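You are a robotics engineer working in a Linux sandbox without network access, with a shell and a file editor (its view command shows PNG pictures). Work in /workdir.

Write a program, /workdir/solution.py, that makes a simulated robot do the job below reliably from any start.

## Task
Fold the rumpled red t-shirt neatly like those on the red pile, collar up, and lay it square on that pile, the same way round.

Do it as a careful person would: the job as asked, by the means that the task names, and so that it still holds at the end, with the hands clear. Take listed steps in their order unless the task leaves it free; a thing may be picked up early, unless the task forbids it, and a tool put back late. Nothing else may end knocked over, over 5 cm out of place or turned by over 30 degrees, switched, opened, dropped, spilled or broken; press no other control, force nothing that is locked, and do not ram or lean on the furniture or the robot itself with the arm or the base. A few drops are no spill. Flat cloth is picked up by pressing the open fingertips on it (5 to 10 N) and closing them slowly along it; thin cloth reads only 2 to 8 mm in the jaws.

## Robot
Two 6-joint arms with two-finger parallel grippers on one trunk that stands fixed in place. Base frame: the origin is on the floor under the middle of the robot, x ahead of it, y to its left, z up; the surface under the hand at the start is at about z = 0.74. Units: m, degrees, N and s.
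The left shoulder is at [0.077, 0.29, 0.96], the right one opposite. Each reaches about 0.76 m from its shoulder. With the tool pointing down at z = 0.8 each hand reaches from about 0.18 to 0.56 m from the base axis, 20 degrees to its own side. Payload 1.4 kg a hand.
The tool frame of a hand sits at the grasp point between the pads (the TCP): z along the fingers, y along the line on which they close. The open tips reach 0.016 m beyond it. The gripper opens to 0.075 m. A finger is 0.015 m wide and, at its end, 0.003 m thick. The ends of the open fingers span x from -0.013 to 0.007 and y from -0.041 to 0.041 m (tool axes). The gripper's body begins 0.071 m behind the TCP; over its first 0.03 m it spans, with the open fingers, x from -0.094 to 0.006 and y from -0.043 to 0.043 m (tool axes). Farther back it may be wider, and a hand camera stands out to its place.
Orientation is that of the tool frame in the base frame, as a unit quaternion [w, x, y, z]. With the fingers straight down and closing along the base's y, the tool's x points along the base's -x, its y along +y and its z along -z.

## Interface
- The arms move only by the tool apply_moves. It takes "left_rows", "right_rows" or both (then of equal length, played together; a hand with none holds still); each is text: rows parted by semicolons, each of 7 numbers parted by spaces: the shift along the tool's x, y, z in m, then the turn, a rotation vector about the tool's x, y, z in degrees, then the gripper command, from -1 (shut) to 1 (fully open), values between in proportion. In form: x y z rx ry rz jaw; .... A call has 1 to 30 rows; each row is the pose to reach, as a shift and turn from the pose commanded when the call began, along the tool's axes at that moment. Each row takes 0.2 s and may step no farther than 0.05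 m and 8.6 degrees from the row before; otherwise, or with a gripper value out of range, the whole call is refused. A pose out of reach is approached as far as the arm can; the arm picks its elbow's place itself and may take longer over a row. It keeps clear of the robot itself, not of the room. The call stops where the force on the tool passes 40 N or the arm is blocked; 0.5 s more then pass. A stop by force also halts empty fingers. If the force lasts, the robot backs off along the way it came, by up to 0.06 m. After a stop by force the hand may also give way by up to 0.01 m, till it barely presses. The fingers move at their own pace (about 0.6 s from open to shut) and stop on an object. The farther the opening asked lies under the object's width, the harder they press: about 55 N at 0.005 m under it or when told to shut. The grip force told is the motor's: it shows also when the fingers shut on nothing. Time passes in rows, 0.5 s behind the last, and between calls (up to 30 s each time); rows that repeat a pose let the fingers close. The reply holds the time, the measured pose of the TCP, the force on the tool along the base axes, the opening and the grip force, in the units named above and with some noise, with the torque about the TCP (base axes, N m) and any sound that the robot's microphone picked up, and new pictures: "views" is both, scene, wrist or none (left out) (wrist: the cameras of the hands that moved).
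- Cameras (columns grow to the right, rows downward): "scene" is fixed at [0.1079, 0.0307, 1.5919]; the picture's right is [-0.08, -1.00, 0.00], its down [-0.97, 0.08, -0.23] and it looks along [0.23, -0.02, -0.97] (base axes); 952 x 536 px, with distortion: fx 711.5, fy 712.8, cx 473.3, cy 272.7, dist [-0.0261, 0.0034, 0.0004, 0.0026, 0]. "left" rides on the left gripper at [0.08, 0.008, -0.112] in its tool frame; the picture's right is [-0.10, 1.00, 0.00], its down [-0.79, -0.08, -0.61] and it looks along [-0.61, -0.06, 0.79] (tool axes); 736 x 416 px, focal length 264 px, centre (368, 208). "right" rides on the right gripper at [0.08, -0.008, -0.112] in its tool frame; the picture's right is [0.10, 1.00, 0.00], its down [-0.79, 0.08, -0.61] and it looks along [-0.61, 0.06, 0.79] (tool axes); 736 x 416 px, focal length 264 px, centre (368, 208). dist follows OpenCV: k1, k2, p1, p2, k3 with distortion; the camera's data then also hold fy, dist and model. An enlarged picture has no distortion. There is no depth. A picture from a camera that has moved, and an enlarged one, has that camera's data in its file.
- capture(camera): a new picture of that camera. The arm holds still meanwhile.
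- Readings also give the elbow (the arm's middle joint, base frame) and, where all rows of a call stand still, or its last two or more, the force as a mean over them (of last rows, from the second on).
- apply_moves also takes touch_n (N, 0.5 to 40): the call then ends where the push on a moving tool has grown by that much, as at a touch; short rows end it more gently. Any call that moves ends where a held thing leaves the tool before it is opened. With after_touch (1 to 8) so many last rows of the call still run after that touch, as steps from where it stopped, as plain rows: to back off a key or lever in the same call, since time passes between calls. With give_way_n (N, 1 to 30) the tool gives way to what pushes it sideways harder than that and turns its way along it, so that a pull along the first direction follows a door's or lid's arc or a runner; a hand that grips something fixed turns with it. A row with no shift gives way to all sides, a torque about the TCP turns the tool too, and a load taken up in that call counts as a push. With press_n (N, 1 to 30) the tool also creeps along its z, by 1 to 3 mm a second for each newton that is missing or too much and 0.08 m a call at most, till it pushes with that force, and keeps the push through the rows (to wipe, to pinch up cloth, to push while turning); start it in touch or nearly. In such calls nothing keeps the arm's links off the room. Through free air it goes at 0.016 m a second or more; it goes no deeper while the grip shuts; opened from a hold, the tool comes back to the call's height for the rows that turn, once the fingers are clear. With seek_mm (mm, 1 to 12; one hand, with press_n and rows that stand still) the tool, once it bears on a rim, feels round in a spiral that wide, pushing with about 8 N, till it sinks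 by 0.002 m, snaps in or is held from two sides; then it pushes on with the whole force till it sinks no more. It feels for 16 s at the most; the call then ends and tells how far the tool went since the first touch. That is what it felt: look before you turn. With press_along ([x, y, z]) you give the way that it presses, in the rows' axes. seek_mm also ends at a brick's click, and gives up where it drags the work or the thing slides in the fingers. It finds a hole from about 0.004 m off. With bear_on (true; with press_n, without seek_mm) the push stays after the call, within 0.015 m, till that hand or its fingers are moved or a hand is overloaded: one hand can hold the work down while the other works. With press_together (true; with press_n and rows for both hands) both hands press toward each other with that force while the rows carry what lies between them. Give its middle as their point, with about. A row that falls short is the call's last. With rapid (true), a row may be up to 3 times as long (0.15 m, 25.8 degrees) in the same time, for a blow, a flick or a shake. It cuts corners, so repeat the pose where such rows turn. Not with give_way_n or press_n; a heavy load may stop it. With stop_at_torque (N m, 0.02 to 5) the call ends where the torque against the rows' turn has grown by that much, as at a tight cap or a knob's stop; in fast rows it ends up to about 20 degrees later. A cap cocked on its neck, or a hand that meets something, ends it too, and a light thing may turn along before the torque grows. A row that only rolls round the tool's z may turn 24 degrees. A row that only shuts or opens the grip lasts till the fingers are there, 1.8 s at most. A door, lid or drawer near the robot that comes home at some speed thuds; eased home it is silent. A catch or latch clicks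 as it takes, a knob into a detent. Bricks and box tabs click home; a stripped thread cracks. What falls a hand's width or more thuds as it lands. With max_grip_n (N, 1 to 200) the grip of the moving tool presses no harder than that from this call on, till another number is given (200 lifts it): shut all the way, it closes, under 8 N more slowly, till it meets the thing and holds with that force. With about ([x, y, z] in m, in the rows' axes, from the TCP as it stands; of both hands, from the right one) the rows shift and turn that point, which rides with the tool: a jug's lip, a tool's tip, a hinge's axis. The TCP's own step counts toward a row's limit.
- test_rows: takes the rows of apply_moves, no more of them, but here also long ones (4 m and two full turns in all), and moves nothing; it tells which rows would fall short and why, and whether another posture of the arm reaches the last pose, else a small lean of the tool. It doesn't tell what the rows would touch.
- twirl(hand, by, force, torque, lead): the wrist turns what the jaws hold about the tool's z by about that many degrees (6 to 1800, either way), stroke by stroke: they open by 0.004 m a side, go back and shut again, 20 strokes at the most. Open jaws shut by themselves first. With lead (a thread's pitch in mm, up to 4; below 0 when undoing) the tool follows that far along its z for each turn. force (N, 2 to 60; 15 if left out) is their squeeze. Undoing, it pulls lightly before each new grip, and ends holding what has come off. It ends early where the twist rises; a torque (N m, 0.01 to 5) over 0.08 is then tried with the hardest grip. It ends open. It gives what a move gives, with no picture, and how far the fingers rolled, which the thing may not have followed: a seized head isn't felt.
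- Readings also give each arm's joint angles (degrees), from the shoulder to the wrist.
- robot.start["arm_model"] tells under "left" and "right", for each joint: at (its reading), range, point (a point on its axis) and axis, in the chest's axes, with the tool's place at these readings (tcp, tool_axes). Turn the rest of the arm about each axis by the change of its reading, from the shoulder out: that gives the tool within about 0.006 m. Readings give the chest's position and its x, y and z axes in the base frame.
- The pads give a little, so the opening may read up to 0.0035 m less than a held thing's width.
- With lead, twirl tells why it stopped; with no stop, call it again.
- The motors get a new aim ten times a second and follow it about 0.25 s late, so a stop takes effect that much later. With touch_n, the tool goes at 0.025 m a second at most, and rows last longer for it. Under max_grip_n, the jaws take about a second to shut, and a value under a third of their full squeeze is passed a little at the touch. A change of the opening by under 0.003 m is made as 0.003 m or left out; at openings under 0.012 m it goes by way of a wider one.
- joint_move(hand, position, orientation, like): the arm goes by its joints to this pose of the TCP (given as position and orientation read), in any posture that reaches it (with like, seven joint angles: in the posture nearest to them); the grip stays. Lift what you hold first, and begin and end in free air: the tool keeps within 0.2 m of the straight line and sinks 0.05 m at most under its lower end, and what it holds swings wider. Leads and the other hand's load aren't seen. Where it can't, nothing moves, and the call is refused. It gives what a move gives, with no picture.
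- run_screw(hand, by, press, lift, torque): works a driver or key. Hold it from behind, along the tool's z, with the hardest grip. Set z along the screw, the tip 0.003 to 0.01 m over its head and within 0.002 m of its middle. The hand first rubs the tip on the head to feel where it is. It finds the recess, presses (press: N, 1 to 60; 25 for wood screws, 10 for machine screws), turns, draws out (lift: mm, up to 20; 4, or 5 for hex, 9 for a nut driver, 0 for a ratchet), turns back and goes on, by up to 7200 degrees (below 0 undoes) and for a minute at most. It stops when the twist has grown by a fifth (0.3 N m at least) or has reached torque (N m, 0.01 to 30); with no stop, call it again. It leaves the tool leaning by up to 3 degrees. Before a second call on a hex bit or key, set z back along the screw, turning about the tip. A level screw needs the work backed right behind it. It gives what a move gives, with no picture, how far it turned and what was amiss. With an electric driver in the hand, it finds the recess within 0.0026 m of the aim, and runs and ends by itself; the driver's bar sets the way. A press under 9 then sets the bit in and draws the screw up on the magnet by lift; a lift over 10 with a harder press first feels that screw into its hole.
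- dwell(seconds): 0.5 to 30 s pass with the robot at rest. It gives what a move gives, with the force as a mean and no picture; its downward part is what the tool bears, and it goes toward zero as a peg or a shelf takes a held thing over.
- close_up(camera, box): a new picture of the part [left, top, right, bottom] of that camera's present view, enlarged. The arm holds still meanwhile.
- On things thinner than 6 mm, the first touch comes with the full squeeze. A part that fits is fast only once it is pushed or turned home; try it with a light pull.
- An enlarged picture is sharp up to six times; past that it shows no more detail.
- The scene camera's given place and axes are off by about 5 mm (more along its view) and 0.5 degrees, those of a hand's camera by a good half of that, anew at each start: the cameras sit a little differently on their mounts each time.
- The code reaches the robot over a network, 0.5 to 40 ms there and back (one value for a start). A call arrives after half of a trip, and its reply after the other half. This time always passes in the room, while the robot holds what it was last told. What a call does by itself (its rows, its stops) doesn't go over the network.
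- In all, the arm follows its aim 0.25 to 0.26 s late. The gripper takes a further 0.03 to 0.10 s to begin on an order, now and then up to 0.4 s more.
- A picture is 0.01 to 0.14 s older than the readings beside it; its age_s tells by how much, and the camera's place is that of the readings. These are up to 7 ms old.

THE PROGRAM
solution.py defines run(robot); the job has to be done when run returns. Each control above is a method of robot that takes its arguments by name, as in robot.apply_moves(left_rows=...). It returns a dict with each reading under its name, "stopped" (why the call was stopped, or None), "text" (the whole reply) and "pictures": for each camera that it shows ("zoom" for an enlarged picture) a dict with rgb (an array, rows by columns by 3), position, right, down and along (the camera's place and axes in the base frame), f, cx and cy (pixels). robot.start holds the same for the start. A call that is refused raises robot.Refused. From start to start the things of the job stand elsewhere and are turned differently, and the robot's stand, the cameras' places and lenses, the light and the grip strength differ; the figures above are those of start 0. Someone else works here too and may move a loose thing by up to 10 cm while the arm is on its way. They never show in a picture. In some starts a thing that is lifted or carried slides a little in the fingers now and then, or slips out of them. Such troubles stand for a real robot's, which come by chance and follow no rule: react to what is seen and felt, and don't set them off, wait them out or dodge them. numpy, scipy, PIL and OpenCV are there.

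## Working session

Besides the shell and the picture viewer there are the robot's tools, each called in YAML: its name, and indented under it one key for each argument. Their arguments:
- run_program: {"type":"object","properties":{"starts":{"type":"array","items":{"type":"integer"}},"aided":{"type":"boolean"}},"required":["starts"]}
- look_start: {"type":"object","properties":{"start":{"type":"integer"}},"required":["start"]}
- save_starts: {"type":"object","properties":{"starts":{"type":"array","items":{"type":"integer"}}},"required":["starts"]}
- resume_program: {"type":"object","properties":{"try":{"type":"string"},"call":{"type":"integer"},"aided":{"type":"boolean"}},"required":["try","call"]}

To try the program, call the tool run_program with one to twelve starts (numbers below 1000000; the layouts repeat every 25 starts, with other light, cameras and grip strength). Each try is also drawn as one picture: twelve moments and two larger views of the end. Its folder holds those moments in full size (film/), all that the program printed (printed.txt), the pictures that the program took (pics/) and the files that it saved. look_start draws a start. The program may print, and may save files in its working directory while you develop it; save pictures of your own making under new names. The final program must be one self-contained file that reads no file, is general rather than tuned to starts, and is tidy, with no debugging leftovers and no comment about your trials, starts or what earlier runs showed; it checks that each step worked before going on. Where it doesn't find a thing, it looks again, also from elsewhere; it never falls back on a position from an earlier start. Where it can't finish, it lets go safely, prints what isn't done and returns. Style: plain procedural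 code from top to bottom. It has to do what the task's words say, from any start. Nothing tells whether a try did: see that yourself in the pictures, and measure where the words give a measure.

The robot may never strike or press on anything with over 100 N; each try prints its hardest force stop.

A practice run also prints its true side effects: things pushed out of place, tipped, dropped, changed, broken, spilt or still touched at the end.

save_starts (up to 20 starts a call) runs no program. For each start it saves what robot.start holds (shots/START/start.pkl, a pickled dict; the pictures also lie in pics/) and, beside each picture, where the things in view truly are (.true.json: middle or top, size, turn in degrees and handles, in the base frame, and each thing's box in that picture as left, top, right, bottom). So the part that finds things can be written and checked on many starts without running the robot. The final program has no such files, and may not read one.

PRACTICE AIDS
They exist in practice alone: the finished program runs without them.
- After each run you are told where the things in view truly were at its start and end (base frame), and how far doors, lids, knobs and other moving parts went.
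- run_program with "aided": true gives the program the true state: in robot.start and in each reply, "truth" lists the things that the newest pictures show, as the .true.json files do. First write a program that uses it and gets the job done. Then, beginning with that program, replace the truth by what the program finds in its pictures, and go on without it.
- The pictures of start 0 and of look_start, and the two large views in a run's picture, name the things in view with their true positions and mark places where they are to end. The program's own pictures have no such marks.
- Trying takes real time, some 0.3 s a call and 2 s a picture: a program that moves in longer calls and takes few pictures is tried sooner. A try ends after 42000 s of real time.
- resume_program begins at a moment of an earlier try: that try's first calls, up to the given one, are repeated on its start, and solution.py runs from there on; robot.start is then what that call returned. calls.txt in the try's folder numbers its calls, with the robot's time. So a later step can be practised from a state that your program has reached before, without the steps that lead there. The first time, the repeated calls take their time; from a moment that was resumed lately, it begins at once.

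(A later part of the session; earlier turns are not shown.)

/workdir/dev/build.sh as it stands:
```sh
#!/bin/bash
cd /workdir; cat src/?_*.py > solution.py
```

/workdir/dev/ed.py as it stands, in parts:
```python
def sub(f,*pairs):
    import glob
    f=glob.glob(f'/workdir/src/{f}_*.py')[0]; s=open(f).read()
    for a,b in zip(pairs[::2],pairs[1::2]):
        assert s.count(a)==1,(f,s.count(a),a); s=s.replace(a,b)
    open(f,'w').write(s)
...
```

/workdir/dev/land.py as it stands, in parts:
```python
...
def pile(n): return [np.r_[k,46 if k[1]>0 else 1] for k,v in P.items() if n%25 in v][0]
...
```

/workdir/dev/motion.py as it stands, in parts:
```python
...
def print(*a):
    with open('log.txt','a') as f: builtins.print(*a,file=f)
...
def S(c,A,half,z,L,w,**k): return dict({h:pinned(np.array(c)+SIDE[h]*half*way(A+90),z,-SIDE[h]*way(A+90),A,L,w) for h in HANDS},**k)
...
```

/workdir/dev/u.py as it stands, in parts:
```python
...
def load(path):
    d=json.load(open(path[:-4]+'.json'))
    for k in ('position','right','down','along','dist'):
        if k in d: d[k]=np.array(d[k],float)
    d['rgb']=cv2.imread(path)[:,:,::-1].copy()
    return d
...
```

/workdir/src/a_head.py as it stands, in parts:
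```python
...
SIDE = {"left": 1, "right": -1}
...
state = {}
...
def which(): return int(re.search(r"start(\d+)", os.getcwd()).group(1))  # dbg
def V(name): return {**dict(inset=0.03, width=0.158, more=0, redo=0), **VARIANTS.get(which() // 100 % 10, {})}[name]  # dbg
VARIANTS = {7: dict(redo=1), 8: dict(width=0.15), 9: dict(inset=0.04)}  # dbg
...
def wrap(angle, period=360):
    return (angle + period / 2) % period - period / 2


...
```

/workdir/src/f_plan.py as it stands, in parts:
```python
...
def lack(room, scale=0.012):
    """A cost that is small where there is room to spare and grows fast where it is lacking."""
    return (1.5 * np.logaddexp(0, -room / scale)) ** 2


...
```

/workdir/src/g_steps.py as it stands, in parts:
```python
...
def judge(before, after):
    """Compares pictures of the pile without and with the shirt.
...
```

```bash
cd /workdir; cat src/f_plan.py
```

```text
# ---------------------------------------------------------------- where to lay the shirt

def lack(room, scale=0.012):
    """A cost that is small where there is room to spare and grows fast where it is lacking."""
    return (1.5 * np.logaddexp(0, -room / scale)) ** 2


def reach_cost(hand, points, height=0.0, yaw=None):
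    """How hard it is to get the fingertips to places. With a yaw, they are to pinch there."""
    radius = length(points - BASE[hand][:2])
    cost = lack(radius - 0.14 - 0.15 * height) + lack(points[..., 0] - 0.205)
    if yaw is None:
        return cost + lack(0.755 - np.hypot(radius, TABLE + height - BASE[hand][2])) + lack(from_wall(points) - 0.005)
    askew = np.abs(wrap(yaw - bearing(hand, points), 180))
    cost += np.min([(turn / 25) ** 2 + lack(0.535 + 0.125 * np.cos(np.radians(askew - turn)) - radius) for turn in (0, 15, 30, 45)], 0)
    cost += lack(-inside(state["pile"], FOLDED_SIZE, points) - 0.035) + lack(inside(state["table"], TABLE_SIZE, points) - 0.015)
    return cost + lack(from_wall(points) - 0.07 - 0.05 * np.abs(np.sin(np.radians(yaw - state["table"][2]))))


def pair_cost(left, right, height=0.0, yaw=None):
    """The same for both hands, each of which has to stay on its own side of the other's arm."""
    cost, crossed = 0, True
    for hand, own, other in (("left", left, right), ("right", right, left)):
        along, between = unit(own - BASE[hand][:2]), other - own
        aside = SIDE[hand] * (along[..., 1] * between[..., 0] - along[..., 0] * between[..., 1])
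        beyond = np.maximum((along * between).sum(-1), 0)
        cost = cost + reach_cost(hand, own, height, yaw) + lack(np.hypot(aside, beyond) - np.minimum(0.15, 0.7 * length(between)))
        crossed = crossed & (aside < 0)
    return cost + 100 * crossed


def frame_between(points):
    """The frame midway between the hands' places that has the left one to its left."""
    return np.r_[(points["left"][:2] + points["right"][:2]) / 2, wrap(heading(points["left"] - points["right"]) - 90)]


def berth():
    """Where the pile has to lie for the left hand to reach its far edge: where it is, or farther to the left."""
    pile, shifts = state["pile"], np.arange(0, 0.26, 0.01)
    corners = out_of(pile, np.c_[np.full(len(shifts), ONTO_PILE[0][0]), shifts + 0.05])
    radii = length(corners - BASE["left"][:2])
    return np.r_[out_of(pile, [0, shifts[np.argmin(np.abs(radii - 0.74))] * (radii[0] > 0.783)]), pile[2]]


def plan(start, lay, side, next_grips, upper="left"):
    """The frame in which to end a lay, so that the shirt lies free, in view and in reach for one of the next grips."""
    frames = np.mgrid[0.21:0.74:0.015, -0.36:0.5:0.02, -97.5:98:7.5].reshape(3, -1).T
    frames = frames[inside(state["table"], TABLE_SIZE, frames[:, :2]) > 0]
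    ahead, aside = side * way(frames[:, 2]), way(frames[:, 2] + 90)
    turn = np.abs(wrap(frames[:, 2] - start[2]))
    cost = (turn / 90) ** 2 + lack(100 - turn, 8)
    for toward, height, _ in lay["path"][:2] + lay["path"][-1:]:
        middle = frames[:, :2] + toward * ahead
        cost += pair_cost(middle + lay["span"] / 2 * aside, middle - lay["span"] / 2 * aside, height)
    frames, ahead, aside, cost = (values[cost < cost.min() + 25] for values in (frames, ahead, aside, cost))
    places = [frames[:, :2] + toward * ahead + left * aside for toward, left in lay["covers"]]
    middle = np.mean(places, 0)
    cost += (length(middle - state["table"][:2]) / 0.25) ** 2
    pile = state["pile"]
    if "folds" in lay:
        pile = berth()
        cost += lack(75 - np.abs(wrap(frames[:, 2] + 90 * SIDE[upper] - pile[2])), 5)
    for place in places:
        on_pile = np.maximum(*inside(pile, FOLDED_SIZE, np.array([place, (place + middle) / 2])))
        cost += np.minimum(lack(-on_pile - 0.015), 5 if lay in (BY_CORNERS, BY_CUFFS) else 60)
        cost += lack(from_wall(place) - 0.01)
        cost += 0.3 * lack(inside(state["table"], TABLE_SIZE, place)) + 0.03 * lack(value_at(state["in view"], place), 0.03)
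    choices = []
    for grips in next_grips:
        left, right = (frames[:, :2] + toward * ahead + left * aside for toward, left in grips[:2])
        choices.append(1.5 * pair_cost(left, right, 0, frames[:, 2] + side * grips[2]))
    cost += np.min(choices, 0) if choices else 0
    dbg("plan", start, "->", frames[cost.argmin()], "side", side, "cost", cost.min().round(1))  # dbg
    return frames[cost.argmin()]


def assign(pairs, yaw=None):
    """Of pairs of places, the easiest to pinch, shared out among the hands, and its cost."""
    choices = [dict(zip(HANDS, pair[::order])) for pair in pairs for order in (1, -1)]
    costs = [pair_cost(c["left"], c["right"], 0, frame_between(c)[2] if yaw is None else yaw) for c in choices]
    return choices[int(np.argmin(costs))], min(costs)


# ---------------------------------------------------------------- taking the shirt up and laying it down

def grip_stance(points, yaw, opening, later, give=20, inward=(0, 0), floor=0):
    """Pinching poses at the places, each hand that way round which also suits the later (frame, height, span)s."""
    middle = np.mean(list(points.values()), 0)
    leans = {hand: lean * unit(middle - points[hand]) for hand, lean in zip(points, inward)}
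    found = []
    for flips in np.ndindex(*[2] * len(points)):
        yaws = {hand: yaw + 180 * flip for hand, flip in zip(points, flips)}
        goals, strain = stance({h: pose_at(points[h], floor, yaws[h], opening, leans[h]) for h in points}, level=True, give=give)
        cost = strain
        for frame, height, span in later if strain < 80 else ():
            twists = {hand: yaws[hand] - frame_between(points)[2] for hand in HANDS}
            cost += 0.5 * min(stance(side_by_side(frame, height, span, twists), give=give)[1], 60)
        found.append((cost + 100 * (strain >= 80), strain, goals))
    _, strain, goals = min(found, key=lambda f: f[0])
    dbg("stance", {h: g[3:6].round() for h, g in goals.items()}, [(round(float(f[0])), round(float(f[1]))) for f in found])  # dbg
    return goals if strain < 50 else None


def aim(chart, points, goals):
    """Hovers over the goals and corrects them by the hands' own pictures. Fails if the shirt has been moved."""
    hovers = {hand: pose_at(points[hand], 0.06, goal[3], goal[6]) for hand, goal in goals.items()}
    if len(hovers) == 2:
        across = points["left"] - points["right"]
        for hand in HANDS:
            hovers[hand][:2] += SIDE[hand] * max(0.11 - length(across) / 2, 0) * unit(across)
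    if not travel(stance(hovers)[0]):
        return False
    offsets = {}
    for hand in goals:
        picture = take_picture(hand)
        error, fit = register(hand, picture, chart)
        keep("aim", hand=hand, picture=picture, chart=chart, point=points[hand])  # dbg
        dbg("register", hand, "offset", -error[:3], np.degrees(error[3:]).round(1), "fit", round(fit, 2))  # dbg
        if fit > 0.55 and length(error[:2] + state["offset"]) < 0.05:
            offsets[hand] = -error[:2]
    state["misfits"] = 0 if offsets else state["misfits"] + 1
    if offsets:
        state["offset"] = state["offset"] + np.clip(np.mean(list(offsets.values()), 0) - state["offset"], -state["doubt"], state["doubt"])
        state["doubt"] = max(0.7 * state["doubt"], 0.006)
    for hand, goal in goals.items():
        goal[:2] = points[hand] + offsets.get(hand, state["offset"]) - 0.00015 * goal[4:6]
    return state["misfits"] != 1


def gather(goals, middle, thickness):
    """Pinches till the jaws hold that thickness of cloth. After a miss, a hand tries nearer to the cloth's middle."""
    hands = list(goals)
    move(raised(goals, 0.05))
    for tries_left in (2, 1, 0):
        for hand, height in pinch(goals, 16 if thickness > TWO_LAYERS else 10).items():
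            state["sag"][hand] = np.clip(1.4 * (height - 0.004), -0.01, 0.014) if height < 0.025 else 0
        move(raised(goals, 0.025, 0))
        goals = {h: goals[h] for h in goals if not holds(h) or state["reply"][h + "_width"] < thickness}
        if not goals or not tries_left:
            break
        for hand, goal in goals.items():
            goal[:2] += 0.007 * (not holds(hand)) * unit(middle - goal[:2])
            goal[6] = min(goal[6], 0.06)
        move(raised(goals, 0.012, 0), raised(goals, 0.018, 0.03), raised(goals, 0.026))
    return all(map(holds, hands))


def grasp(shirt, points, goals, thickness=EMPTY_JAWS):
    """Takes the shirt at the places, and tells whether the hands hold it."""
    if goals is None or not (aim(shirt["chart"], points, goals) or any(map(holds, HANDS))):
        return False
    return gather(goals, shirt["points"].mean(0), thickness)


def side_by_side(frame, height, span, twists, rise=0.0):
    """Wished poses for hands that hold cloth on either side of a frame, the left one higher by the rise.

    Each hand goes higher by as much as it was found to sag when it last touched the table.
    """
    wishes = {}
    for hand, side in SIDE.items():
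        wishes[hand] = pose_at(out_of(frame, [0, side * span / 2]), height + side * rise / 2, frame[2] + twists[hand])
        wishes[hand][2] += state["sag"][hand]
    return wishes


def ahead_of(frame, by):
    return np.r_[out_of(frame, [by, 0]), frame[2]]


def hold():
    """The frame between the hands, their distance and their yaws in that frame."""
    frame = frame_between(present()) - np.r_[state["offset"], 0]
    return frame, length((state["left"] - state["right"])[:2]), {hand: state[hand][3] - frame[2] for hand in HANDS}


def hang_and_lay(lay, end, side, upper="left"):
    """Lifts the shirt till it hangs taut between the hands, and draws it onto the table along the lay's path."""
    start, span, twists = hold()
    path = [(ahead_of(end, side * toward), height, SIDE[upper] * rise) for toward, height, rise in lay["path"]]
    top, height, rise = path[0]
    span = max(span, 0.335) if lay is BY_CORNERS else span + 0.01 * ("folds" in lay)
    halfway = start + np.r_[(top - start)[:2], wrap(top[2] - start[2])] / 2
    wishes = [side_by_side(halfway, 0.58 * height, span, twists), side_by_side(top, height, span, twists, rise)]
    lifted = move(*stances(wishes))
    if lifted and all(map(holds, HANDS)):
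        span = tauten(lay["span"] + 0.01 * (lay is not BY_CORNERS))
    legs = stances(side_by_side(frame, height, span, twists, rise) for frame, height, rise in path)
    legs[:0] = legs[:1] * 3
    if state["left"][2] < TABLE + 0.1:
        move(raised(present(), TABLE + 0.015 - state["left"][2]))
    elif any(map(holds, HANDS)) and not move(*legs) and any(map(holds, HANDS)) and state["left"][2] > TABLE + 0.1:
        move(*legs)


def relay(shirt, points, yaw, opening, lay, side, next_grips, upper="left"):
    """Takes the shirt up at two places and lays it down anew. Tells whether the hands could get to them."""
    end = plan(frame_between(points), lay, side, next_grips, upper)
    later = [(ahead_of(end, side * toward), height, lay["span"]) for toward, height, _ in (lay["path"][0], lay["path"][-1])]
    goals = grip_stance(points, yaw, opening, later)
    if grasp(shirt, points, goals, EMPTY_JAWS if lay is BY_CUFFS else TWO_LAYERS):
        hang_and_lay(lay, end, side, upper)
    let_go()
    return goals is not None


def trailing_side(points, shirt):
    """On which side of the line between the hands most of the shirt lies: 1 beyond it, -1 before it."""
    return 1 if into(frame_between(points), shirt["points"].mean(0))[0] > 0 else -1
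```

```bash
cd /workdir; cat src/g_steps.py
```

```text
# ---------------------------------------------------------------- opening the shirt

def cuff_of(shirt, sleeve):
    """Where to pinch a sleeve: a little within its outermost corner."""
    corner = sleeve[np.argmax(length(sleeve - shirt["points"].mean(0)))]
    return corner + 0.033 * unit(unit(sleeve.mean(0) - corner) + unit(shirt["points"].mean(0) - corner))


def rim_of(shirt, angle):
    """Where to pinch the shirt's outermost part in a direction."""
    corner = shirt["points"][np.argmax(shirt["points"] @ way(angle))]
    return corner + 0.021 * unit(shirt["points"][length(shirt["points"] - corner) < 0.05].mean(0) - corner)


def open_heap(shirt):
    """Draws aside the cloth that covers a peeping cuff, takes that cuff as well, and spreads the shirt by the two."""
    if area(shirt["mask"]) > 0.05 or not shirt["pale"] or len(shirt["pale"][0]) > 900:
        return False
    peeping = shirt["pale"][0].mean(0)
    outward = heading(peeping - shirt["points"].mean(0))
    cover = rim_of(shirt, outward + 42)
    dbg("OPEN HEAP", outward, cover)  # dbg
    if grasp(shirt, {"right": cover}, grip_stance({"right": cover}, outward + 67, 0.03, ())):
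        angles = outward + np.arange(100, 161, 10)
        ends = cover + 0.19 * way(angles)
        end = ends[np.argmin(reach_cost("right", ends, 0.1) + lack(ends[:, 0] - 0.25) + np.arange(len(ends)) * 0.15)]
        yaw = state["right"][3]
        move(raised(present(["right"]), 0.058), stance({"right": pose_at(end, 0.103, yaw - 40)})[0])
        chart = chart_beside_pile(take_picture("scene"))
        found = patches((chart >= PALE) & (length(GRID - peeping) < 0.25), 0.008)
        shirt = describe(chart, found[0]) if found else None
        keep("look", chart=chart, mask=found[0] if found else None)  # dbg
        if holds("right") and shirt and shirt["pale"]:
            cuff = cuff_of(shirt, shirt["pale"][0])
            if grasp(shirt, {"left": cuff}, grip_stance({"left": cuff}, outward + 12, 0.03, ())):
                hang_and_lay(BY_CORNERS, plan(hold()[0], BY_CORNERS, 1, [((0, 0.18), (0.3, -0.01), 55)]), 1)
    let_go()
    return True


def spread_by_cuffs(shirt):
    """Hangs the shirt by both cuffs and lays it down with its front up."""
    if shirt["frame"] is None:
        return False
    sleeves = [[part for part in shirt["pale"] if 400 < len(part) < 4000
                and length(into(shirt["frame"], part.mean(0)) - [0.07, 0.17 * side]) < 0.1] for side in (1, -1)]
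    if not all(sleeves):
        return False
    cuffs = [cuff_of(shirt, parts[0]) for parts in sleeves]
    points, cost = assign([cuffs])
    dbg("CUFFS", points, cost)  # dbg
    if cost > 30:
        return False
    side = -1 if points["left"] is cuffs[0] else 1
    for hand, point in points.items():
        point -= max(length(point + state["offset"] - BASE[hand][:2]) - 0.645, 0) * way(bearing(hand, point))
    yaw = frame_between(points)[2]
    return relay(shirt, points, yaw - 0.4 * np.clip(yaw, -60, 60), 0.035, BY_CUFFS, side, [((0.27, 0.14), (0.27, -0.14), 0)])


def smooth_by_hem(shirt):
    """Hangs the shirt by the corners of its hem, which lays it down flat."""
    if shirt["frame"] is None:
        return False
    frame, places = straightened(shirt, np.arange(-0.17, -0.02, 0.02))
    if not all(0.26 < np.ptp(section(places, 0, at)) < 0.35 for at in (-0.18, -0.12, -0.06)):
        return False
    corners = []
    for side in (1, -1):
        at = section(places, 1, side * 0.12)[0] + 0.021
        corners.append(out_of(frame, [at, side * (max(side * section(places, 0, at)) - 0.014)]))
    points, cost = assign([corners])
    dbg("HEM", points, cost)  # dbg
    if cost > 30 or length(corners[0] - corners[1]) < 0.21:
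        return False
    lines = [((0.37, side * 0.08), (0, side * 0.085))[::order] + (0,) for side in (1, -1) for order in (1, -1)]
    return relay(shirt, points, frame[2], 0.045, BY_HEM, trailing_side(points, shirt), lines)


def shake_out(shirt):
    """Hangs a shirt of no known shape by two far-apart places of its rim, and turns it over if its back is up."""
    rim = [rim_of(shirt, angle + 7 * state["round"]) for angle in range(0, 360, 20)]
    pairs = [(a, b) for i, a in enumerate(rim) for b in rim[:i]]
    points = min((assign([pair]) for pair in pairs), key=lambda c: c[1] - 60 * min(length(c[0]["left"] - c[0]["right"]), 0.4))[0]
    back_up = sum(map(len, shirt["pale"])) > 0.55 * len(shirt["points"])
    dbg("SHAKE", points, back_up)  # dbg
    return relay(shirt, points, frame_between(points)[2], 0.03, BY_CUFFS, trailing_side(points, shirt) * (-1 if back_up else 1), [])


# ---------------------------------------------------------------- folding it

def fold_line(places, neck, side):
    """Where to pinch shoulder and hem on one side, how far out its edge will lie, and how unfit that side is.

    The side has to lie either open or turned under all along.
    """
    rims = np.array([max(side * section(places, 0, at)) - side * neck[1] for at in (0.13, -0.03, -0.09, -0.15, -0.21)])
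    if np.abs(rims[1:] - HALF_BODY).max() < 0.035 and rims[0] > 0.12:
        edge, unfit = V("width") / 2, 0
        outs = edge - 0.004, rims[-1] - HALF_BODY + edge - 0.002
    elif rims.min() > 0.055 and rims.max() < 0.125:
        edge, unfit = rims.mean() + 0.004, np.mean(((rims - V("width") / 2) / 0.01) ** 2) + 3 * (side != state["held side"])
        outs = rims[0] - 0.014, rims[-1] - 0.014
    else:
        return None
    shoulder, hem = neck[1] + side * np.array(outs)
    line = np.array([(section(places, 1, shoulder)[1] - 0.017, shoulder), (section(places, 1, hem)[0] + 0.019, hem)])
    dbg("line?", side, rims, line.ravel(), unfit)  # dbg
    return (line, edge, unfit) if line[0, 0] - line[1, 0] > 0.34 else None


def fold_sides(shirt):
    """Hangs a shirt that lies at its full length from one fold line and lays it to and fro, which turns both sides under."""
    if shirt["neck"] is None:
        return False
    frame, places = straightened(shirt, np.arange(-0.19, -0.02, 0.02))
    neck = into(frame, shirt["neck"])
    dbg("flat?", neck, np.array([np.ptp(section(places, 0, at)) for at in (-0.2, -0.14, -0.08, -0.03)]))  # dbg
    if neck[0] < 0.14 or abs(neck[1]) > 0.05 or any(abs(into(frame, part.mean(0))[1]) < 0.06 for part in shirt["pale"] if len(part) > 600):
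        return False
    choices = []
    for side in (1, -1):
        found = fold_line(places, neck, side)
        if found:
            points, cost = assign([out_of(frame, found[0])], frame[2])
            choices.append((cost + min(found[2], 15), side, points, found[1]))
    for cost, state["held side"], points, edge in sorted(choices):
        dbg("SIDES", frame, points, cost, edge)  # dbg
        turn = edge + V("width") / 2 + 0.003
        path = [(-0.015, 0.345, 0), (turn, turn - 0.013, 0.03), (turn - 0.02, turn - 0.025, 0.03), (0.035, 0.045, 0), (0, 0.018, 0)]
        upper = max(HANDS, key=lambda hand: into(frame, points[hand])[0])
        side = trailing_side(points, shirt)
        grips = [((0.018, 0), (0.14, 0))[::side * SIDE[upper]] + (0,)]
        if cost < 35 and relay(shirt, points, frame[2], 0.03, dict(TO_AND_FRO, path=path), side, grips, upper):
            state["strips"] += 1
            return True
    return False


def as_strip(shirt, leeway):
    """The frame in the middle of the last fold, and the width there, if the shirt lies as a neat strip."""
    if shirt["neck"] is None:
        return None
    frame, places = straightened(shirt, np.arange(-0.2, 0.13, 0.02))
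    widths = np.array([np.ptp(section(places, 0, at)) for at in np.arange(-0.22, 0.15, 0.03)])
    ends, neck = section(places, 1, 0), into(frame, shirt["neck"])
    dbg("strip?", frame, shirt["frame"], "widths", widths, "ends", ends, "neck", neck, [len(p) for p in shirt["pale"]])  # dbg
    if max(np.abs(widths - V("width")).max(), 1.3 * abs(neck[1])) > leeway or np.ptp(ends) < 0.395:
        return None
    at = ends[1] - 0.217
    return np.r_[out_of(frame, [at, section(places, 0, at).mean()]), frame[2]], np.ptp(section(places, 0, at))


def undouble(shirt):
    """Hangs a folded shirt by its collar and lays it down at its full length."""
    if shirt["neck"] is None:
        return False
    frame = np.r_[shirt["neck"], heading(shirt["neck"] - shirt["frame"][:2])]
    places = into(frame, shirt["points"])
    if np.ptp(places[:, 1]) > 0.3:
        return False
    points, cost = assign([[out_of(frame, [section(places, 1, at)[1] - 0.013, at]) for at in (-0.058, 0.058)]])
    dbg("UNDOUBLE", points, cost)  # dbg
    lines = [((0.39, side * 0.08), (0.01, side * 0.08))[::order] + (0,) for side in (1, -1) for order in (1, -1)]
    return cost < 30 and relay(shirt, points, frame[2] + 90, 0.03, BY_COLLAR, trailing_side(points, shirt), lines)


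# ---------------------------------------------------------------- laying it on the pile

def slide_pile(goal):
    """Pushes the pile sideways to the goal, with both fingertips against its lowest shirt."""
    pile = state["pile"]
    shift = into(pile, goal[:2])[1]
    if abs(shift) < 0.025:
        return True
    side = np.sign(shift)
    edge = -side * (FOLDED_SIZE[1] / 2 + 0.006) - 0.007
    push = pile[2] + 90 * side
    poses = [{"right": np.r_[out_of(pile, [0.008, edge + at]) + state["offset"], TABLE + height, wrap(push + 180), 28 * way(push), 0.075]}
             for at, height in ((-0.035 * side, 0.09), (-0.03 * side, 0.012), (shift, 0.012), (shift - 0.04 * side, 0.03))]
    dbg("SLIDE", pile, shift)  # dbg
    travel(poses[0])
    del state["pile"]
    move(poses[1], dict(poses[2], step=0.015), poses[2])
    went = into(pile, measured("right")[:2] - state["offset"])[1] - edge
    state["pile"] = np.r_[out_of(pile, [0, side * max(side * went, 0)]), pile[2]]
    park(poses[3:])
    follow_pile(take_picture("scene"))
    dbg("slid", state["pile"], into(goal, state["pile"][:2]))  # dbg
    return abs(into(goal, state["pile"][:2])[1]) < 0.04


def within_reach(frame, height, span):
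    """The frame, drawn back by up to 0.04 m till both hands reach."""
    for back in np.arange(0, 0.041, 0.004):
        radii = [length(out_of(frame, [-back, SIDE[hand] * span / 2]) + state["offset"] - BASE[hand][:2]) for hand in HANDS]
        if np.hypot(max(radii), TABLE + height - BASE["left"][2]) < 0.776:
            break
    return ahead_of(frame, -back)


def over_pile(target, span):
    """The (frame, height, span)s of the lay onto the pile, whose frame as the hands reckon is the target."""
    pile = target - np.r_[state["offset"], 0]
    return [(within_reach(ahead_of(pile, ahead), height, span), height, span) for ahead, height in ONTO_PILE]


def carry_to_pile(shirt, fold, width, target):
    """Lifts the strip across its middle, so that it hangs doubled, and lays it on the pile, collar first."""
    span = width - 2 * V("inset")
    points = {hand: out_of(fold, [0, SIDE[hand] * span / 2]) for hand in HANDS}
    dbg("ONTO PILE", fold, width, target)  # dbg
    if not grasp(shirt, points, grip_stance(points, fold[2] + 90, 0.075, over_pile(target, span)[::4], 6, (30, 10)), FOUR_LAYERS):
        return False
    start, _, twists = hold()
    span = length((measured("left") - measured("right"))[:2]) + 0.004
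    leans = {hand: into(np.r_[0, 0, start[2]], state[hand][4:6]) + [20, -SIDE[hand] * V("more")] for hand in HANDS}
    path = over_pile(target, span)
    all_wishes = []
    for frame, height, _ in [(start, 0.03, span), (start, 0.25, span), ((start + path[0][0]) / 2, 0.28, span)] + path:
        all_wishes.append(side_by_side(frame, height, span, twists))
        for hand in HANDS:
            all_wishes[-1][hand][4:6] = out_of(np.r_[0, 0, frame[2]], leans[hand])
    legs = stances(all_wishes, 6)
    for hand in HANDS: dbg("   legs", *[leg[hand][3:6].round().astype(int) for leg in legs])  # dbg
    if move(*legs[1:4]) and all(map(holds, HANDS)):
        move(*legs[3:])
        return True
    if any(map(holds, HANDS)):
        move(*legs[2::-1])
    return False


def outline_on_pile(picture, frame, height):
    """What a picture shows around the pile, and the places in the pile's frame that cloth covers there."""
    chart = chart_of(picture, height)
    found = patches((chart >= PALE) & (inside(frame, FOLDED_SIZE, GRID) > -0.06 + 0.04 * (height < PILE_HEIGHT)), 0.01)
    return chart, found[0] if found else inside(frame, FOLDED_SIZE, GRID) > -0.1


def judge(before, after):
    """Compares pictures of the pile without and with the shirt.

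    Gives the worst miss of size or place, and where the shirt's fold lies in the pile's frame.
    """
    frame = find_pile(before)
    frame = state["pile"] if frame is None else frame
    bare = into(frame, GRID[outline_on_pile(before, frame, PILE_HEIGHT - 0.008)[1]])
    middle, scale = (bare.min(0) + bare.max(0)) / 2, np.clip(FOLDED_SIZE / np.ptp(bare, axis=0), 0.9, 1.1)
    chart, mask = outline_on_pile(after, frame, PILE_HEIGHT + 0.009)
    places, kinds = (into(frame, GRID[mask]) - middle) * scale, chart[mask]
    low, high = places.min(0), places.max(0)
    fold = np.array([low[0], section(places, 0, low[0] + 0.04).mean()])
    neck = places[(kinds == PALE) & (length(places - [0.08, 0]) < 0.055)]
    hull = places[kinds == BLUE]
    if len(neck) < 60 or len(hull) < 60:
        return 1.0, fold
    sides = np.median([section(places, 0, at) for at in np.arange(-0.08, 0.08, 0.01)], 0)
    sticks_out = max(sides[0] - low[1], high[1] - sides[1])
    misses = np.abs(np.r_[high - low - FOLDED_SIZE, low + FOLDED_SIZE / 2, high - FOLDED_SIZE / 2, 1.4 * sticks_out,
                          neck.mean(0) - [0.08, 0], 0.8 * (np.median(hull, 0) + [0.07, 0])])
    dbg("JUDGE size", (high - low) * 1000, "low", low * 1000, "high", high * 1000, "out", round(sticks_out * 1000), "neck", neck.mean(0) * 1000, "hull", np.median(hull, 0) * 1000, "miss", round(misses.max() * 1000))  # dbg
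    return misses.max(), fold


def lay_on_pile(shirt, fold, width):
    """Brings the pile within reach and the strip onto it. Gives by how much the result misses, if it got there."""
    slide_pile(berth())
    post = {"right": overlook("right", state["pile"], FOLDED_SIZE + 0.06)}
    travel(post)
    before = take_picture("right")
    target = np.r_[(feel_for_pile() + state["pile"][:2] + state["offset"] / 2) / 2, state["pile"][2] - 1]
    state["covered"] = carry_to_pile(shirt, fold, width, target)
    let_go()
    if not state["covered"]:
        return None
    state["extra"]["zoom"] = zoom(out_of(state["pile"], [(a, b) for a in (-0.14, 0.14) for b in (-0.13, 0.13)]))  # dbg
    travel(post)
    after = take_picture("right")
    keep("final", before=before, after=after, **state.pop("extra"))  # dbg
    miss, fold = judge(before, after)
    state["fold"] = np.r_[out_of(target, np.clip(fold, [-0.12, -0.03], [-0.1, 0.03])), target[2]]
    return miss


def take_off_pile():
    """Takes the folded shirt by its fold and lays it on the table again."""
    fold = state["fold"] - np.r_[state["offset"], 0]
    points = {hand: out_of(fold, [0.028, SIDE[hand] * 0.055]) for hand in HANDS}
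    dbg("TAKE OFF", fold)  # dbg
    end = plan(frame_between(points), BY_FOLD, 1, [((0.2, 0.06), (0.2, -0.06), 90)])
    goals = grip_stance(points, fold[2] + 90, 0.05, [(end, 0.02, 0.11)], inward=(30, 10), floor=PILE_HEIGHT)
    if goals and travel(stance(raised(goals, 0.06))[0]) and gather(goals, out_of(fold, [0.2, 0]), TWO_LAYERS):
        hang_and_lay(BY_FOLD, end, 1)
        state["covered"] = False
    let_go()


# ---------------------------------------------------------------- the whole job

def fold_and_stack():
    """Works on the shirt till it lies neatly on the pile. Gives what is left undone, or None."""
    lays = 0
    for state["round"] in range(V("redo") * 5 + 8):
        shirt = look() or look()
        if time.time() - T0 > 9000: return "time"  # dbg
        if shirt is None:
            return "the shirt was not found on the table"
        strip = as_strip(shirt, 0.014 + 0.006 * min(state["strips"], 4))
        if strip is None:
            for step in (fold_sides, smooth_by_hem, undouble, spread_by_cuffs, open_heap, shake_out):
                if step(shirt):
                    break
            continue
        state["extra"] = {"strip zoom": zoom(shirt["points"]), "fold": strip[0]}  # dbg
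        miss = lay_on_pile(shirt, *strip)
        if miss is None:
            continue
        lays, state["strips"] = lays + 1, 0
        if lays <= V("redo"):
            take_off_pile()
        if state["covered"]:
            return None if miss <= TOLERANCE else "the shirt is on the pile, but does not lie neatly"
    return "the shirt is not folded and lies on the table"


def run(robot):
    state.clear()
    state.update({"robot": robot, "reply": robot.start, "offset": np.zeros(2), "doubt": 0.015, "misfits": 0, "mounts": {},
                  "sag": dict.fromkeys(HANDS, 0), "held side": 0, "strips": 0, "covered": False})
    for hand in HANDS:
        state[hand] = measured(hand)
        picture, axes = robot.start["pictures"][hand], tool_axes(state[hand])[0]
        state["mounts"][hand] = (picture["position"] - state[hand][:3]) @ axes, camera_axes(picture) @ axes, picture["f"]
    if not survey():
        print("Not done: the pile of folded shirts was not found.")
        return
    home = state["pile"]
    slides = length(berth() - home) > 0
    undone = fold_and_stack()
    if slides and not (slide_pile(home) or slide_pile(home)):
        print("Not done: the pile is not back in its place.")
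    park()
    print(f"Not done: {undone}." if undone else "Done: the shirt lies folded on the pile.")
def zoom(points):  # dbg
    c, r, _ = project(state["scene"], np.c_[points, np.full(len(points), 0.77)])  # dbg
    box = [int(max(c.min() - 10, 0)), int(max(r.min() - 10, 0)), int(min(c.max() + 10, 951)), int(min(r.max() + 10, 535))]  # dbg
    if box[2] - box[0] > 60 and box[3] - box[1] > 60: return dict(state["robot"].close_up(camera="scene", box=box)["pictures"]["zoom"])  # dbg
```

```bash
cd /workdir; cat dev/ed.py | head -30; cat dev/mocks.sh; cat dev/mock.py | head -220
```

```text
def sub(f,*pairs):
    import glob
    f=glob.glob(f'/workdir/src/{f}_*.py')[0]; s=open(f).read()
    for a,b in zip(pairs[::2],pairs[1::2]):
        assert s.count(a)==1,(f,s.count(a),a); s=s.replace(a,b)
    open(f,'w').write(s)
def fn(name,text):
    "replace function"
    import glob,re
    for f in glob.glob('/workdir/src/?_*.py'):
        s=open(f).read(); m=re.search(rf'^def {name}\(.*?(?=\n+^\S|\n*\Z)',s,re.S|re.M)
        if m:
            open(f,'w').write(s[:m.start()]+text.strip('\n')+s[m.end():] if text else s[:m.start()]+s[m.end():].lstrip('\n')); return
    raise KeyError(name)
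#!/bin/bash
cd /workdir; dev/build.sh; (python3 dev/mock.py $1 > /tmp/o1 2>&1 & python3 dev/mock.py $2 >/tmp/o2 2>&1; wait); cat /tmp/o1 /tmp/o2 | sed 's/array//g; s/  */ /g' | grep -v -E "${3:-XXX}"
"""mock robot: kinematic, with flat textures for the cloth. usage: mock.py start [v]"""
import sys,os,json,time; sys.path.insert(0,'/workdir/dev'); sys.path.insert(0,'/workdir')
import numpy as np, cv2, u
from scipy.spatial.transform import Rotation as Rot
import solution as S
def tex(f,z,frame,seed):
    p=u.load(f); rgb=S.from_above(p,p['rgb'],z); L=np.log(cv2.GaussianBlur(rgb.astype(np.float32),(0,0),.6)+4)
    R=L[...,0]-L[...,1]-.55*(L[...,1]-L[...,2])
    m=[m for m in S.patches(R>0.2,0.01) if S.value_at(m,np.array(seed))][0]
    return np.dstack([rgb,m.astype(np.uint8)*255]),np.array(frame,float)
R='/workdir/runs/'
TEX=dict(heap=tex('/workdir/shots/0/pics/000_scene.png',0.01,(0.372,0.009,0),(0.37,0)),
 pile=tex('/workdir/shots/19/pics/000_scene.png',0.042,(0.658,0.028,46),(0.658,0.026)),
 pulled=tex(R+'022_start125/pics/015_scene.png',0.006,(0.39,0.17,0),(0.4,0.05)),
 U=tex(R+'022_start125/pics/015_scene.png',0.006,(0.26,0.02,0),(0.4,0.05)),
 A=tex(R+'022_start125/pics/027_scene.png',0.006,(0.572,0.1,0),(0.4,0.05)),
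 flat=tex(R+'022_start125/pics/036_scene.png',0.006,(0.212,0.1,0),(0.4,0.05)),
 strip=tex(R+'030_start100/pics/051_scene.png',0.006,(0.48,0.026,-35),(0.42,0.06)),
 packet=tex(sorted(u.glob.glob(R+'043_start302/pics/*_scene.png'))[-1],0.05,(0.28,-0.24,0),(0.38,-0.247)))
class Robot:
    Refused=ValueError
    def __init__(s,n):
        st=u.start(n); s.start=st; s.t=0; s.onpile=False; s.last=None; s.calls=0; s.rng=np.random.default_rng(n)
        s.P={h:[np.array(st[h+'_position']),Rot.from_quat(np.roll(st[h+'_orientation'],-1)).as_matrix()] for h in S.HANDS}; s.w={h:0.075 for h in S.HANDS}
        s.mount={h:((st['pictures'][h]['position']-s.P[h][0])@s.P[h][1],S.camera_axes(st['pictures'][h])@s.P[h][1]) for h in S.HANDS}
        T=[t for c in ('scene','right','left') for t in json.load(open(f'/workdir/shots/{n%25}/pics/000_{c}.true.json'))['things']]
        p=max((t for t in T if t['name'].startswith('folded')),key=lambda t:t['centre'][2]); h=[t for t in T if t['name']=='red t-shirt'][0]
        s.pile=np.r_[p['centre'][:2],p['yaw']+90]; s.table=np.r_[S.out_of(np.r_[s.pile[:2],round(s.pile[2]/45)*45],(0.057,0.297)),round(s.pile[2]/45)*45]
        h0=[t for t in json.load(open('/workdir/shots/0/pics/000_scene.true.json'))['things'] if t['name']=='red t-shirt'][0]
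        a=lambda h:S.heading(np.array(h['own_corners'][3])-h['own_corners'][2])
        s.heap=np.r_[h['centre'][:2],S.wrap(a(h)-a(h0))]; s.cloth=('heap',s.heap,(1,1)); s.err={h:Rot.from_rotvec(s.rng.normal(0,0.04,3)).as_matrix() for h in S.HANDS}; s.off=np.r_[s.rng.normal(0,0.008,2),0]
    def rep(s):
        r=dict(time_s=round(s.t,1),stopped=None,text='',pictures={})
        for h in S.HANDS:
            r.update({h+'_position':list(s.P[h][0]),h+'_orientation':list(np.roll(Rot.from_matrix(s.P[h][1]).as_quat(),1)),h+'_width':max(s.w[h],0.006),h+'_contact_force':[0,0,17]})
        return r
    def tip(s,h): return s.P[h][0]+S.TIP*s.P[h][1][:,2]
    def apply_moves(s,**k):
        rows={h:[np.array(x.split(),float) for x in k[h+'_rows'].split(';')] for h in S.HANDS if h+'_rows' in k}; P0=dict(s.P); n=len(next(iter(rows.values())))
        for i in range(n):
            both=all(w<1e-3 for w in s.w.values())
            for h in rows:
                v=rows[h][i]; p,A=P0[h]; new=[p+A@v[:3],A@Rot.from_rotvec(np.radians(v[3:6])).as_matrix()]
                assert np.linalg.norm(new[0]-s.P[h][0])<0.05*(1+k['rapid']) and np.degrees(Rot.from_matrix(new[1].T@s.P[h][1]).magnitude())<8.6*(1+k['rapid']),(new,s.P[h])
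                s.P[h]=new; s.w[h]=(v[6]+1)*0.0375
            fr=S.frame_between({h:s.tip(h) for h in S.HANDS})
            q=S.into(s.pile,s.tip('right')[:2])
            if s.tip('right')[2]<0.76 and abs(q[0])<0.1 and abs(q[1]+0.007)<0.097: s.pile=np.r_[S.out_of(s.pile,[0,q[1]+0.007-np.sign(q[1])*0.097]),s.pile[2]]
            if s.cloth[0]=='heap' and s.w['right']<1e-3 and s.tip('right')[2]<0.75: s.cloth=('pulled',s.heap,(1,1))
            if both and s.tip('left')[2]>0.85: s.last=fr
            if both and s.tip('left')[2]<0.745 and s.cloth[0]=='flat': s.up=1 if S.into(s.cloth[1],s.tip('left')[:2])[0]>0.2 else -1
            if both and s.w['left']>1e-3 and s.last is not None:
                side=np.sign(S.into(fr,s.last[:2])[0]); nx=dict(pulled='U',U='A',A='flat',flat='strip',strip='packet',packet='packet' if s.onpile else 'strip')[s.cloth[0]]
                if s.cloth[0]=='packet' and nx=='strip': s.cloth=(nx,np.r_[S.out_of(fr,[side*0.195,side*0.075]),fr[2]+90*side],(1.13,1))
                else: s.cloth=(nx,fr,(side*-1.13*-1*-1,s.up) if nx=='strip' else (1,1))
                s.onpile=nx=='packet' and S.inside(s.pile,S.FOLDED_SIZE,fr[:2])>-0.02
                s.last=None
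                if s.onpile: print('   landed',S.into(s.pile,fr[:2]),round(fr[2]-s.pile[2],1))
        s.t+=0.2*n+0.5; s.calls+=1; return s.rep()
    def capture(s,camera,**k):
        t0=time.process_time(); p=dict(s.start['pictures'][camera]); pos=p['position']+s.off; A=S.camera_axes(p)
        if camera!='scene':
            q,M=s.P[camera]; p['position']=q+M@s.mount[camera][0]; A=s.mount[camera][1]@M.T; p['right'],p['down'],p['along']=A
            pos=q+s.err[camera]@(p['position']-q); A=A@s.err[camera].T
        else: p['dist']=np.zeros(5); p['fy']=p['f']
        H,W=p['rgb'].shape[:2]; v,c=np.indices((H,W)); d=np.dstack([(c-p['cx'])/p['f'],(v-p['cy'])/p['f'],np.ones((H,W))])@A
        at=lambda z: pos[:2]+d[...,:2]*(pos[2]-S.TABLE-z)/np.maximum(-d[...,2:],1e-3)
        im=np.where((S.inside(s.table,S.TABLE_SIZE,at(0))>0)[...,None],np.uint8([185,175,150]),np.uint8([130,120,105]))
        for (name,fr,mir),z in ((('pile',s.pile,(1,1)),0.042),(s.cloth,0.05 if s.onpile else 0.006)):
            T,f0=TEX[name]; g=((S.out_of(f0,S.into(fr,at(z))*mir)-S.GRID[0,0])/S.CELL).astype(np.float32)
            w=cv2.remap(T,g[...,1],g[...,0],cv2.INTER_LINEAR); im=np.where(w[...,3:]>128,w[...,:3],im)
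        p['rgb']=im; r=s.rep(); r['pictures']={camera:p}; s.pics.append(cv2.resize(im[...,::-1],(368,208))); s.rt+=time.process_time()-t0; return r
    def close_up(s,**k): return dict(pictures=dict(zoom={}))
for n in map(int,sys.argv[1].split(',')):
    os.makedirs(f'/tmp/dry_start{n}',exist_ok=True); os.chdir(f'/tmp/dry_start{n}'); open('log.txt','w'); S.state.clear(); S.keep=lambda *a,**k:0
    r=Robot(n); r.pics=[]; r.rt=0; t=time.process_time(); print('== start',n,'pile',r.pile,'heap',r.heap,'off',r.off)
    try: S.run(r)
    finally:
        print('   sim',round(r.t,1),'calls',r.calls,'cpu',round(time.process_time()-t-r.rt,1),flush=True); u.tile(r.pics,5,'/workdir/pics/a.png')
        os.system("grep -E '!!|plan|SHAKE|search|filled|ONTO|stance|slid|JUDGE|TAKE|UNDO' log.txt|cut -c1-200" if len(sys.argv)<3 else "cut -c1-240 log.txt")
```

```bash
cd /workdir; python3 - <<'E'
import sys; sys.path.insert(0,'dev')
from ed import *
sub('f','cost += lack(75 - np.abs(wrap(frames[:, 2] + 90 * SIDE[upper] - pile[2])), 5)','cost += lack(88 - np.abs(wrap(frames[:, 2] + 90 * SIDE[upper] - pile[2])), 5)')
E
dev/mocks.sh 9 19 | dev/f 190
```

```text
== start 9 pile [.658 .026 46] heap [.493 .259 14.491] off [.003 .002 .]
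 landed [-.087 -.001] .4
Done: the shirt lies folded on the pile.
 sim 131.7 calls 57 cpu 3.6
[1|3.3] stance {'right': ([71 12 33])} [(50 50) (1 1)]
[1|13.5] stance {'left': ([16 . .])} [(4 4) (0 0)]
[1|19.4] plan [.407 .115 29.672] -> [.315 .32 -37.5] side 1 cost 5.5
[2|34.5] plan [.474 .291 22.768] -> [.54 .32 .] side -1 cost 2.0
[2|34.5] stance {'left': ([14 . .]) 'right': ([29 35 19])} [(4 2) (75 73) (11 9) (180 80)]
[3|55.7] plan [.253 .313 -.44] -> [.255 .34 -22.5] side 1 cost 12.7
[3|55.7] stance {'left': ([-. . -.]) 'right': ([-30 -4 3])} [(8 2) (8 2) (10 5) (10 5)]
[4|79.0] plan [.394 .192 67.798] -> [.39 .22 45] side 1 cost 12.4
[4|79.0] stance {'left': ([-24 -14 6]) 'right': ([21 37 15])} [(49 48) (72 70) (186 86) (208 108)]
[5|106.3] ONTO PILE [.429 .267 -40.849] .16100008625666332 [.658 .025 46.353]
[5|106.3] stance {'left': ([49 -13 -15]) 'right': ([49 26 30])} [(13 1) (279 179) (56 51) (312 212)]
[6|128.4] JUDGE size [231.657 177.793] low [-117.093 -99.093] high [114.564 78.7] out 12 neck [83.045 -14.299] hull [-63.214 -6.556] miss 16
== start 19 pile [.658 .026 46] heap [.498 .231 14.385] off [.005 -.004 .]
 landed [-.086 .002] .4
Done: the shirt lies folded on the pile.
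 sim 131.0 calls 58 cpu 3.8
[1|3.3] stance {'right': ([71 10 28])} [(47 47) (1 1)]
[1|13.3] stance {'left': ([16 . .])} [(2 2) (0 0)]
[1|19.2] plan [.41 .098 29.111] -> [.315 .34 -37.5] side 1 cost 6.5
[2|33.5] plan [.474 .304 21.468] -> [.54 .34 .] side -1 cost 2.0
[2|33.5] stance {'left': ([13 . .]) 'right': ([28 35 19])} [(4 2) (78 75) (10 7) (181 81)]
[3|54.9] plan [.253 .331 -.425] -> [.255 .34 -22.5] side 1 cost 14.2
[3|54.9] stance {'left': ([-. . -.]) 'right': ([-45 . -.])} [(10 5) (11 5) (12 7) (13 8)]
[4|78.9] plan [.393 .192 67.822] -> [.39 .22 45] side 1 cost 13.4
[4|78.9] stance {'left': ([-24 -14 6]) 'right': ([21 37 15])} [(34 33) (65 64) (80 78) (209 109)]
[5|105.0] ONTO PILE [.428 .267 -40.996] .159680811731794 [.657 .028 46.372]
[5|105.0] stance {'left': ([49 -16 -19]) 'right': ([49 23 26])} [(13 1) (280 180) (54 48) (311 211)]
[6|127.5] JUDGE size [232.064 182.815] low [-116.31 -97.267] high [115.754 85.549] out 9 neck [82.914 -13.068] hull [-63.11 -5.731] miss 13
```

```bash
cd /workdir; python3 - <<'E'
import sys; sys.path.insert(0,'dev')
from ed import *
sub('a','**VARIANTS.get(which() // 100 % 10, {})','**VARIANTS.get(int(os.environ.get("VAR", which() // 100 % 10)), {})')
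E
VAR=7 dev/mocks.sh 0 5 | dev/f 190
```

```text
== start 0 pile [.333 -.297 1] heap [.372 .009 .] off [.01 .008 .]
 landed [-.09 -.001] .6
Not done: the shirt is not folded and lies on the table.
 sim 221.7 calls 97 cpu 6.7
[1|2.7] stance {'right': ([56 . .])} [(12 12) (0 0)]
[1|11.5] stance {'left': ([1 -15 -.])} [(3 3) (0 0)]
[1|18.2] plan [.247 -.111 13.618] -> [.225 .02 .] side 1 cost .4
[2|30.7] plan [.376 .096 60.81] -> [.57 .2 .] side -1 cost 1.9
[2|30.7] stance {'left': ([37 -12 -9]) 'right': ([37 20 15])} [(2 1) (53 52) (20 18) (71 69)]
[3|51.8] plan [.281 .191 -.468] -> [.21 .06 .] side 1 cost 4.8
[3|51.8] stance {'left': ([-. . -.]) 'right': ([-. . -.])} [(12 0) (15 1) (26 10) (29 11)]
[4|72.8] plan [.394 -.026 -89.567] -> [.465 .02 -37.5] side -1 cost .6
[4|72.8] stance {'left': ([-1 40 -1]) 'right': ([-1 -15 .])} [(3 1) (10 5) (56 55) (80 75)]
[5|98.1] ONTO PILE [.413 .052 56.503] .1606433536116919 [.329 -.297 1.586]
[5|98.1] stance {'left': ([-33 33 -22]) 'right': ([133 -14 15])} [(323 223) (323 223) (35 32) (49 46)]
[5|120.6] JUDGE size [230.111 189.952] low [-115.417 -96.182] high [114.694 93.77] out 9 neck [82.683 -11.514] hull [-61.016 -1.899] miss 13
[5|120.6] TAKE OFF [.204 -.306 1.586]
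[5|120.6] plan [.232 -.306 1.586] -> [.285 . .] side 1 cost .1
[6|120.6] stance {'left': ([-88 1 -30]) 'right': ([-88 -1 20])} [(6 6) (7 6) (1 1) (1 0)]
[6|139.7] UNDOUBLE {'left': ([.482 .046]) 'right': ([.464 -.069])} .012553113892653837
[6|139.7] plan [.473 -.011 -8.972] -> [.495 .24 60] side -1 cost 1.1
[6|139.7] stance {'left': ([-93 -1 -25]) 'right': ([87 2 30])} [(6 1) (7 1) (4 1) (5 2)]
[7|167.8] ONTO PILE [.406 .059 64.026] .16036056508496666 [.329 -.297 1.586]
[7|167.8] stance {'left': ([-26 36 -18]) 'right': ([141 -12 10])} [(288 188) (281 181) (57 54) (60 58)]
[8|176.3] ONTO PILE [.406 .059 64.026] .16036056508496666 [.329 -.297 1.586]
[8|176.3] stance {'left': ([-26 36 -18]) 'right': ([141 -12 10])} [(288 188) (281 181) (57 54) (60 58)]
[8|184.8] ONTO PILE [.406 .059 64.026] .16036056508496666 [.329 -.297 1.586]
[8|184.8] stance {'left': ([-26 36 -18]) 'right': ([141 -12 10])} [(288 188) (281 181) (57 54) (60 58)]
[9|193.3] ONTO PILE [.406 .059 64.026] .16036056508496666 [.329 -.297 1.586]
[9|193.3] stance {'left': ([-26 36 -18]) 'right': ([141 -12 10])} [(288 188) (281 181) (57 54) (60 58)]
[9|201.8] ONTO PILE [.406 .059 64.026] .16036056508496666 [.329 -.297 1.586]
[9|201.8] stance {'left': ([-26 36 -18]) 'right': ([141 -12 10])} [(288 188) (281 181) (57 54) (60 58)]
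[10|210.3] ONTO PILE [.406 .059 64.026] .16036056508496666 [.329 -.297 1.586]
[10|210.3] stance {'left': ([-26 36 -18]) 'right': ([141 -12 10])} [(288 188) (281 181) (57 54) (60 58)]
[10|218.8] ONTO PILE [.406 .059 64.026] .16036056508496666 [.329 -.297 1.586]
[10|218.8] stance {'left': ([-26 36 -18]) 'right': ([141 -12 10])} [(288 188) (281 181) (57 54) (60 58)]
== start 5 pile [.433 -.397 1] heap [.491 -.148 -9.879] off [-.004 -.006 .]
 landed [-.084 .002] .3
 landed [-.084 .002] .3
Done: the shirt lies folded on the pile.
 sim 246.2 calls 108 cpu 6.6
[1|2.7] stance {'right': ([46 . .])} [(5 5) (0 0)]
[1|11.3] stance {'left': ([-9 5 -1])} [(1 1) (0 0)]
[1|18.8] plan [.365 -.233 5.515] -> [.315 -.06 .] side 1 cost .0
[2|33.1] plan [.464 .019 61.053] -> [.615 -.02 15] side -1 cost .3
[2|33.1] stance {'left': ([37 . .]) 'right': ([37 28 21])} [(2 1) (54 47) (9 1) (61 47)]
[3|52.7] plan [.34 -.102 14.576] -> [.27 -.06 7.5] side 1 cost .2
[3|52.7] stance {'left': ([15 . .]) 'right': ([15 . .])} [(6 0) (55 46) (6 0) (55 46)]
[3|73.0] plan [.45 .03 -82.461] -> [.465 .06 -75] side 1 cost .1
[4|73.0] stance {'left': ([6 40 4]) 'right': ([6 -10 -1])} [(4 1) (7 4) (69 66) (80 75)]
[4|100.6] slid [.435 -.308 2.294] [.001 .002]
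[5|107.2] ONTO PILE [.474 .001 10.957] .15927490910553843 [.433 -.313 1.294]
[5|107.2] stance {'left': ([-79 7 -34]) 'right': ([-79 -4 20])} [(11 5) (11 5) (4 0) (4 0)]
[5|129.9] JUDGE size [234.137 192.974] low [-115.758 -94.068] high [118.379 98.906] out 9 neck [84.297 -8.269] hull [-61.647 3.523] miss 12
[5|129.9] TAKE OFF [.322 -.306 1.294]
[6|129.9] plan [.35 -.305 1.294] -> [.345 -.04 .] side 1 cost .2
[6|129.9] stance {'left': ([-89 1 -40]) 'right': ([-89 -. 15])} [(49 48) (49 48) (1 0) (1 0)]
[6|148.8] UNDOUBLE {'left': ([.542 .007]) 'right': ([.526 -.108])} .01270075016402053
[6|148.8] plan [.534 -.051 -7.999] -> [.675 -.06 -15] side -1 cost .2
[6|148.8] stance {'left': ([87 -1 -25]) 'right': ([87 1 20])} [(4 1) (6 2) (4 1) (8 4)]
[7|170.1] plan [.467 -.085 78.371] -> [.465 -.1 75] side 1 cost .1
[7|170.1] stance {'left': ([-10 -5 1]) 'right': ([-10 39 -7])} [(3 1) (41 36) (7 4) (58 52)]
[8|188.3] UNDOUBLE {'left': ([.471 .102]) 'right': ([.578 .056])} .3132423659107519
[8|188.3] plan [.524 .079 66.574] -> [.675 .04 15] side -1 cost .5
[8|188.3] stance {'left': ([-19 38 -13]) 'right': ([26 31 15])} [(243 143) (46 40) (243 143) (10 7)]
[9|215.8] ONTO PILE [.484 -.027 19.133] .1614132094620902 [.433 -.313 1.294]
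[9|215.8] stance {'left': ([-71 11 -33]) 'right': ([-71 -7 19])} [(53 47) (53 47) (4 0) (4 0)]
[10|238.5] JUDGE size [234.137 193.89] low [-115.758 -95.48] high [118.379 98.41] out 10 neck [84.329 -8.838] hull [-61.606 2.235] miss 15
[10|246.2] slid [.439 -.39 2.294] [.002 -.]
```

```bash
cd /workdir; cat > /tmp/j.py <<'E'
import sys,glob,pickle; sys.path.insert(0,'/workdir'); sys.path.insert(0,'/workdir/dev')
import numpy as np, solution as S
S.dbg=lambda *a: print(*a)
for f in sorted(glob.glob('/workdir/runs/043_*/k*_final.pkl')):
    d=pickle.load(open(f,'rb')); S.state.clear(); S.state.update(d['state']); print(f.split('/')[3],end=' ')
    S.judge(d['before'],d['after'])
E
python3 /tmp/j.py | dev/f 200
```

```text
043_start300 JUDGE size [258.694 202.891] low [-131.392 -94.44] high [127.302 108.451] out 9 neck [86.95 -5.748] hull [-66.311 4.573] miss 37
043_start302 JUDGE size [237.927 201.452] low [-118.978 -94.814] high [118.949 106.637] out 10 neck [84.108 -1.928] hull [-57.449 12.5] miss 19
043_start309 JUDGE size [253.008 240.91] low [-159.517 -108.487] high [93.491 132.422] out 8 neck [74.198 -1.527] hull [-128.494 20.688] miss 59
043_start401 JUDGE size [235.206 208.238] low [-124.795 -98.166] high [110.411 110.072] out 12 neck [79.385 -4.506] hull [-67.693 8.676] miss 26
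043_start405 JUDGE size [237.391 188.894] low [-133.519 -90.027] high [103.872 98.867] out 4 neck [78.52 2.822] hull [-74.865 -.548] miss 23
043_start411 JUDGE size [249.311 222.041] low [-132.011 -109.623] high [117.3 112.418] out 7 neck [70.532 -.622] hull [-67.693 -3.696] miss 40
043_start504 JUDGE size [242.147 199.905] low [-118.523 -84.093] high [123.624 115.812] out 9 neck [91.214 -1.519] hull [-49.985 8.89] miss 25
043_start512 JUDGE size [248.943 218.809] low [-127.88 -105.086] high [121.063 113.723] out 12 neck [86.59 15.608] hull [-73.295 14.018] miss 37
043_start513 JUDGE size [260.2 187.213] low [-117.502 -98.219] high [142.698 88.994] out 5 neck [92.632 -3.296] hull [-54.923 13.442] miss 38
043_start608 JUDGE size [249.839 229.981] low [-154.583 -86.364] high [95.256 143.617] out 4 neck [56.671 2.646] hull [-100.461 58.852] miss 53
043_start615 JUDGE size [255.722 210.342] low [-154.963 -119.719] high [100.759 90.622] out 12 neck [64.43 -11.656] hull [-80.394 8.117] miss 44
043_start621 JUDGE size [247.169 224.617] low [-143.29 -111.945] high [103.879 112.672] out 9 neck [70.845 -12.283] hull [-76.869 -13.511] miss 43
```

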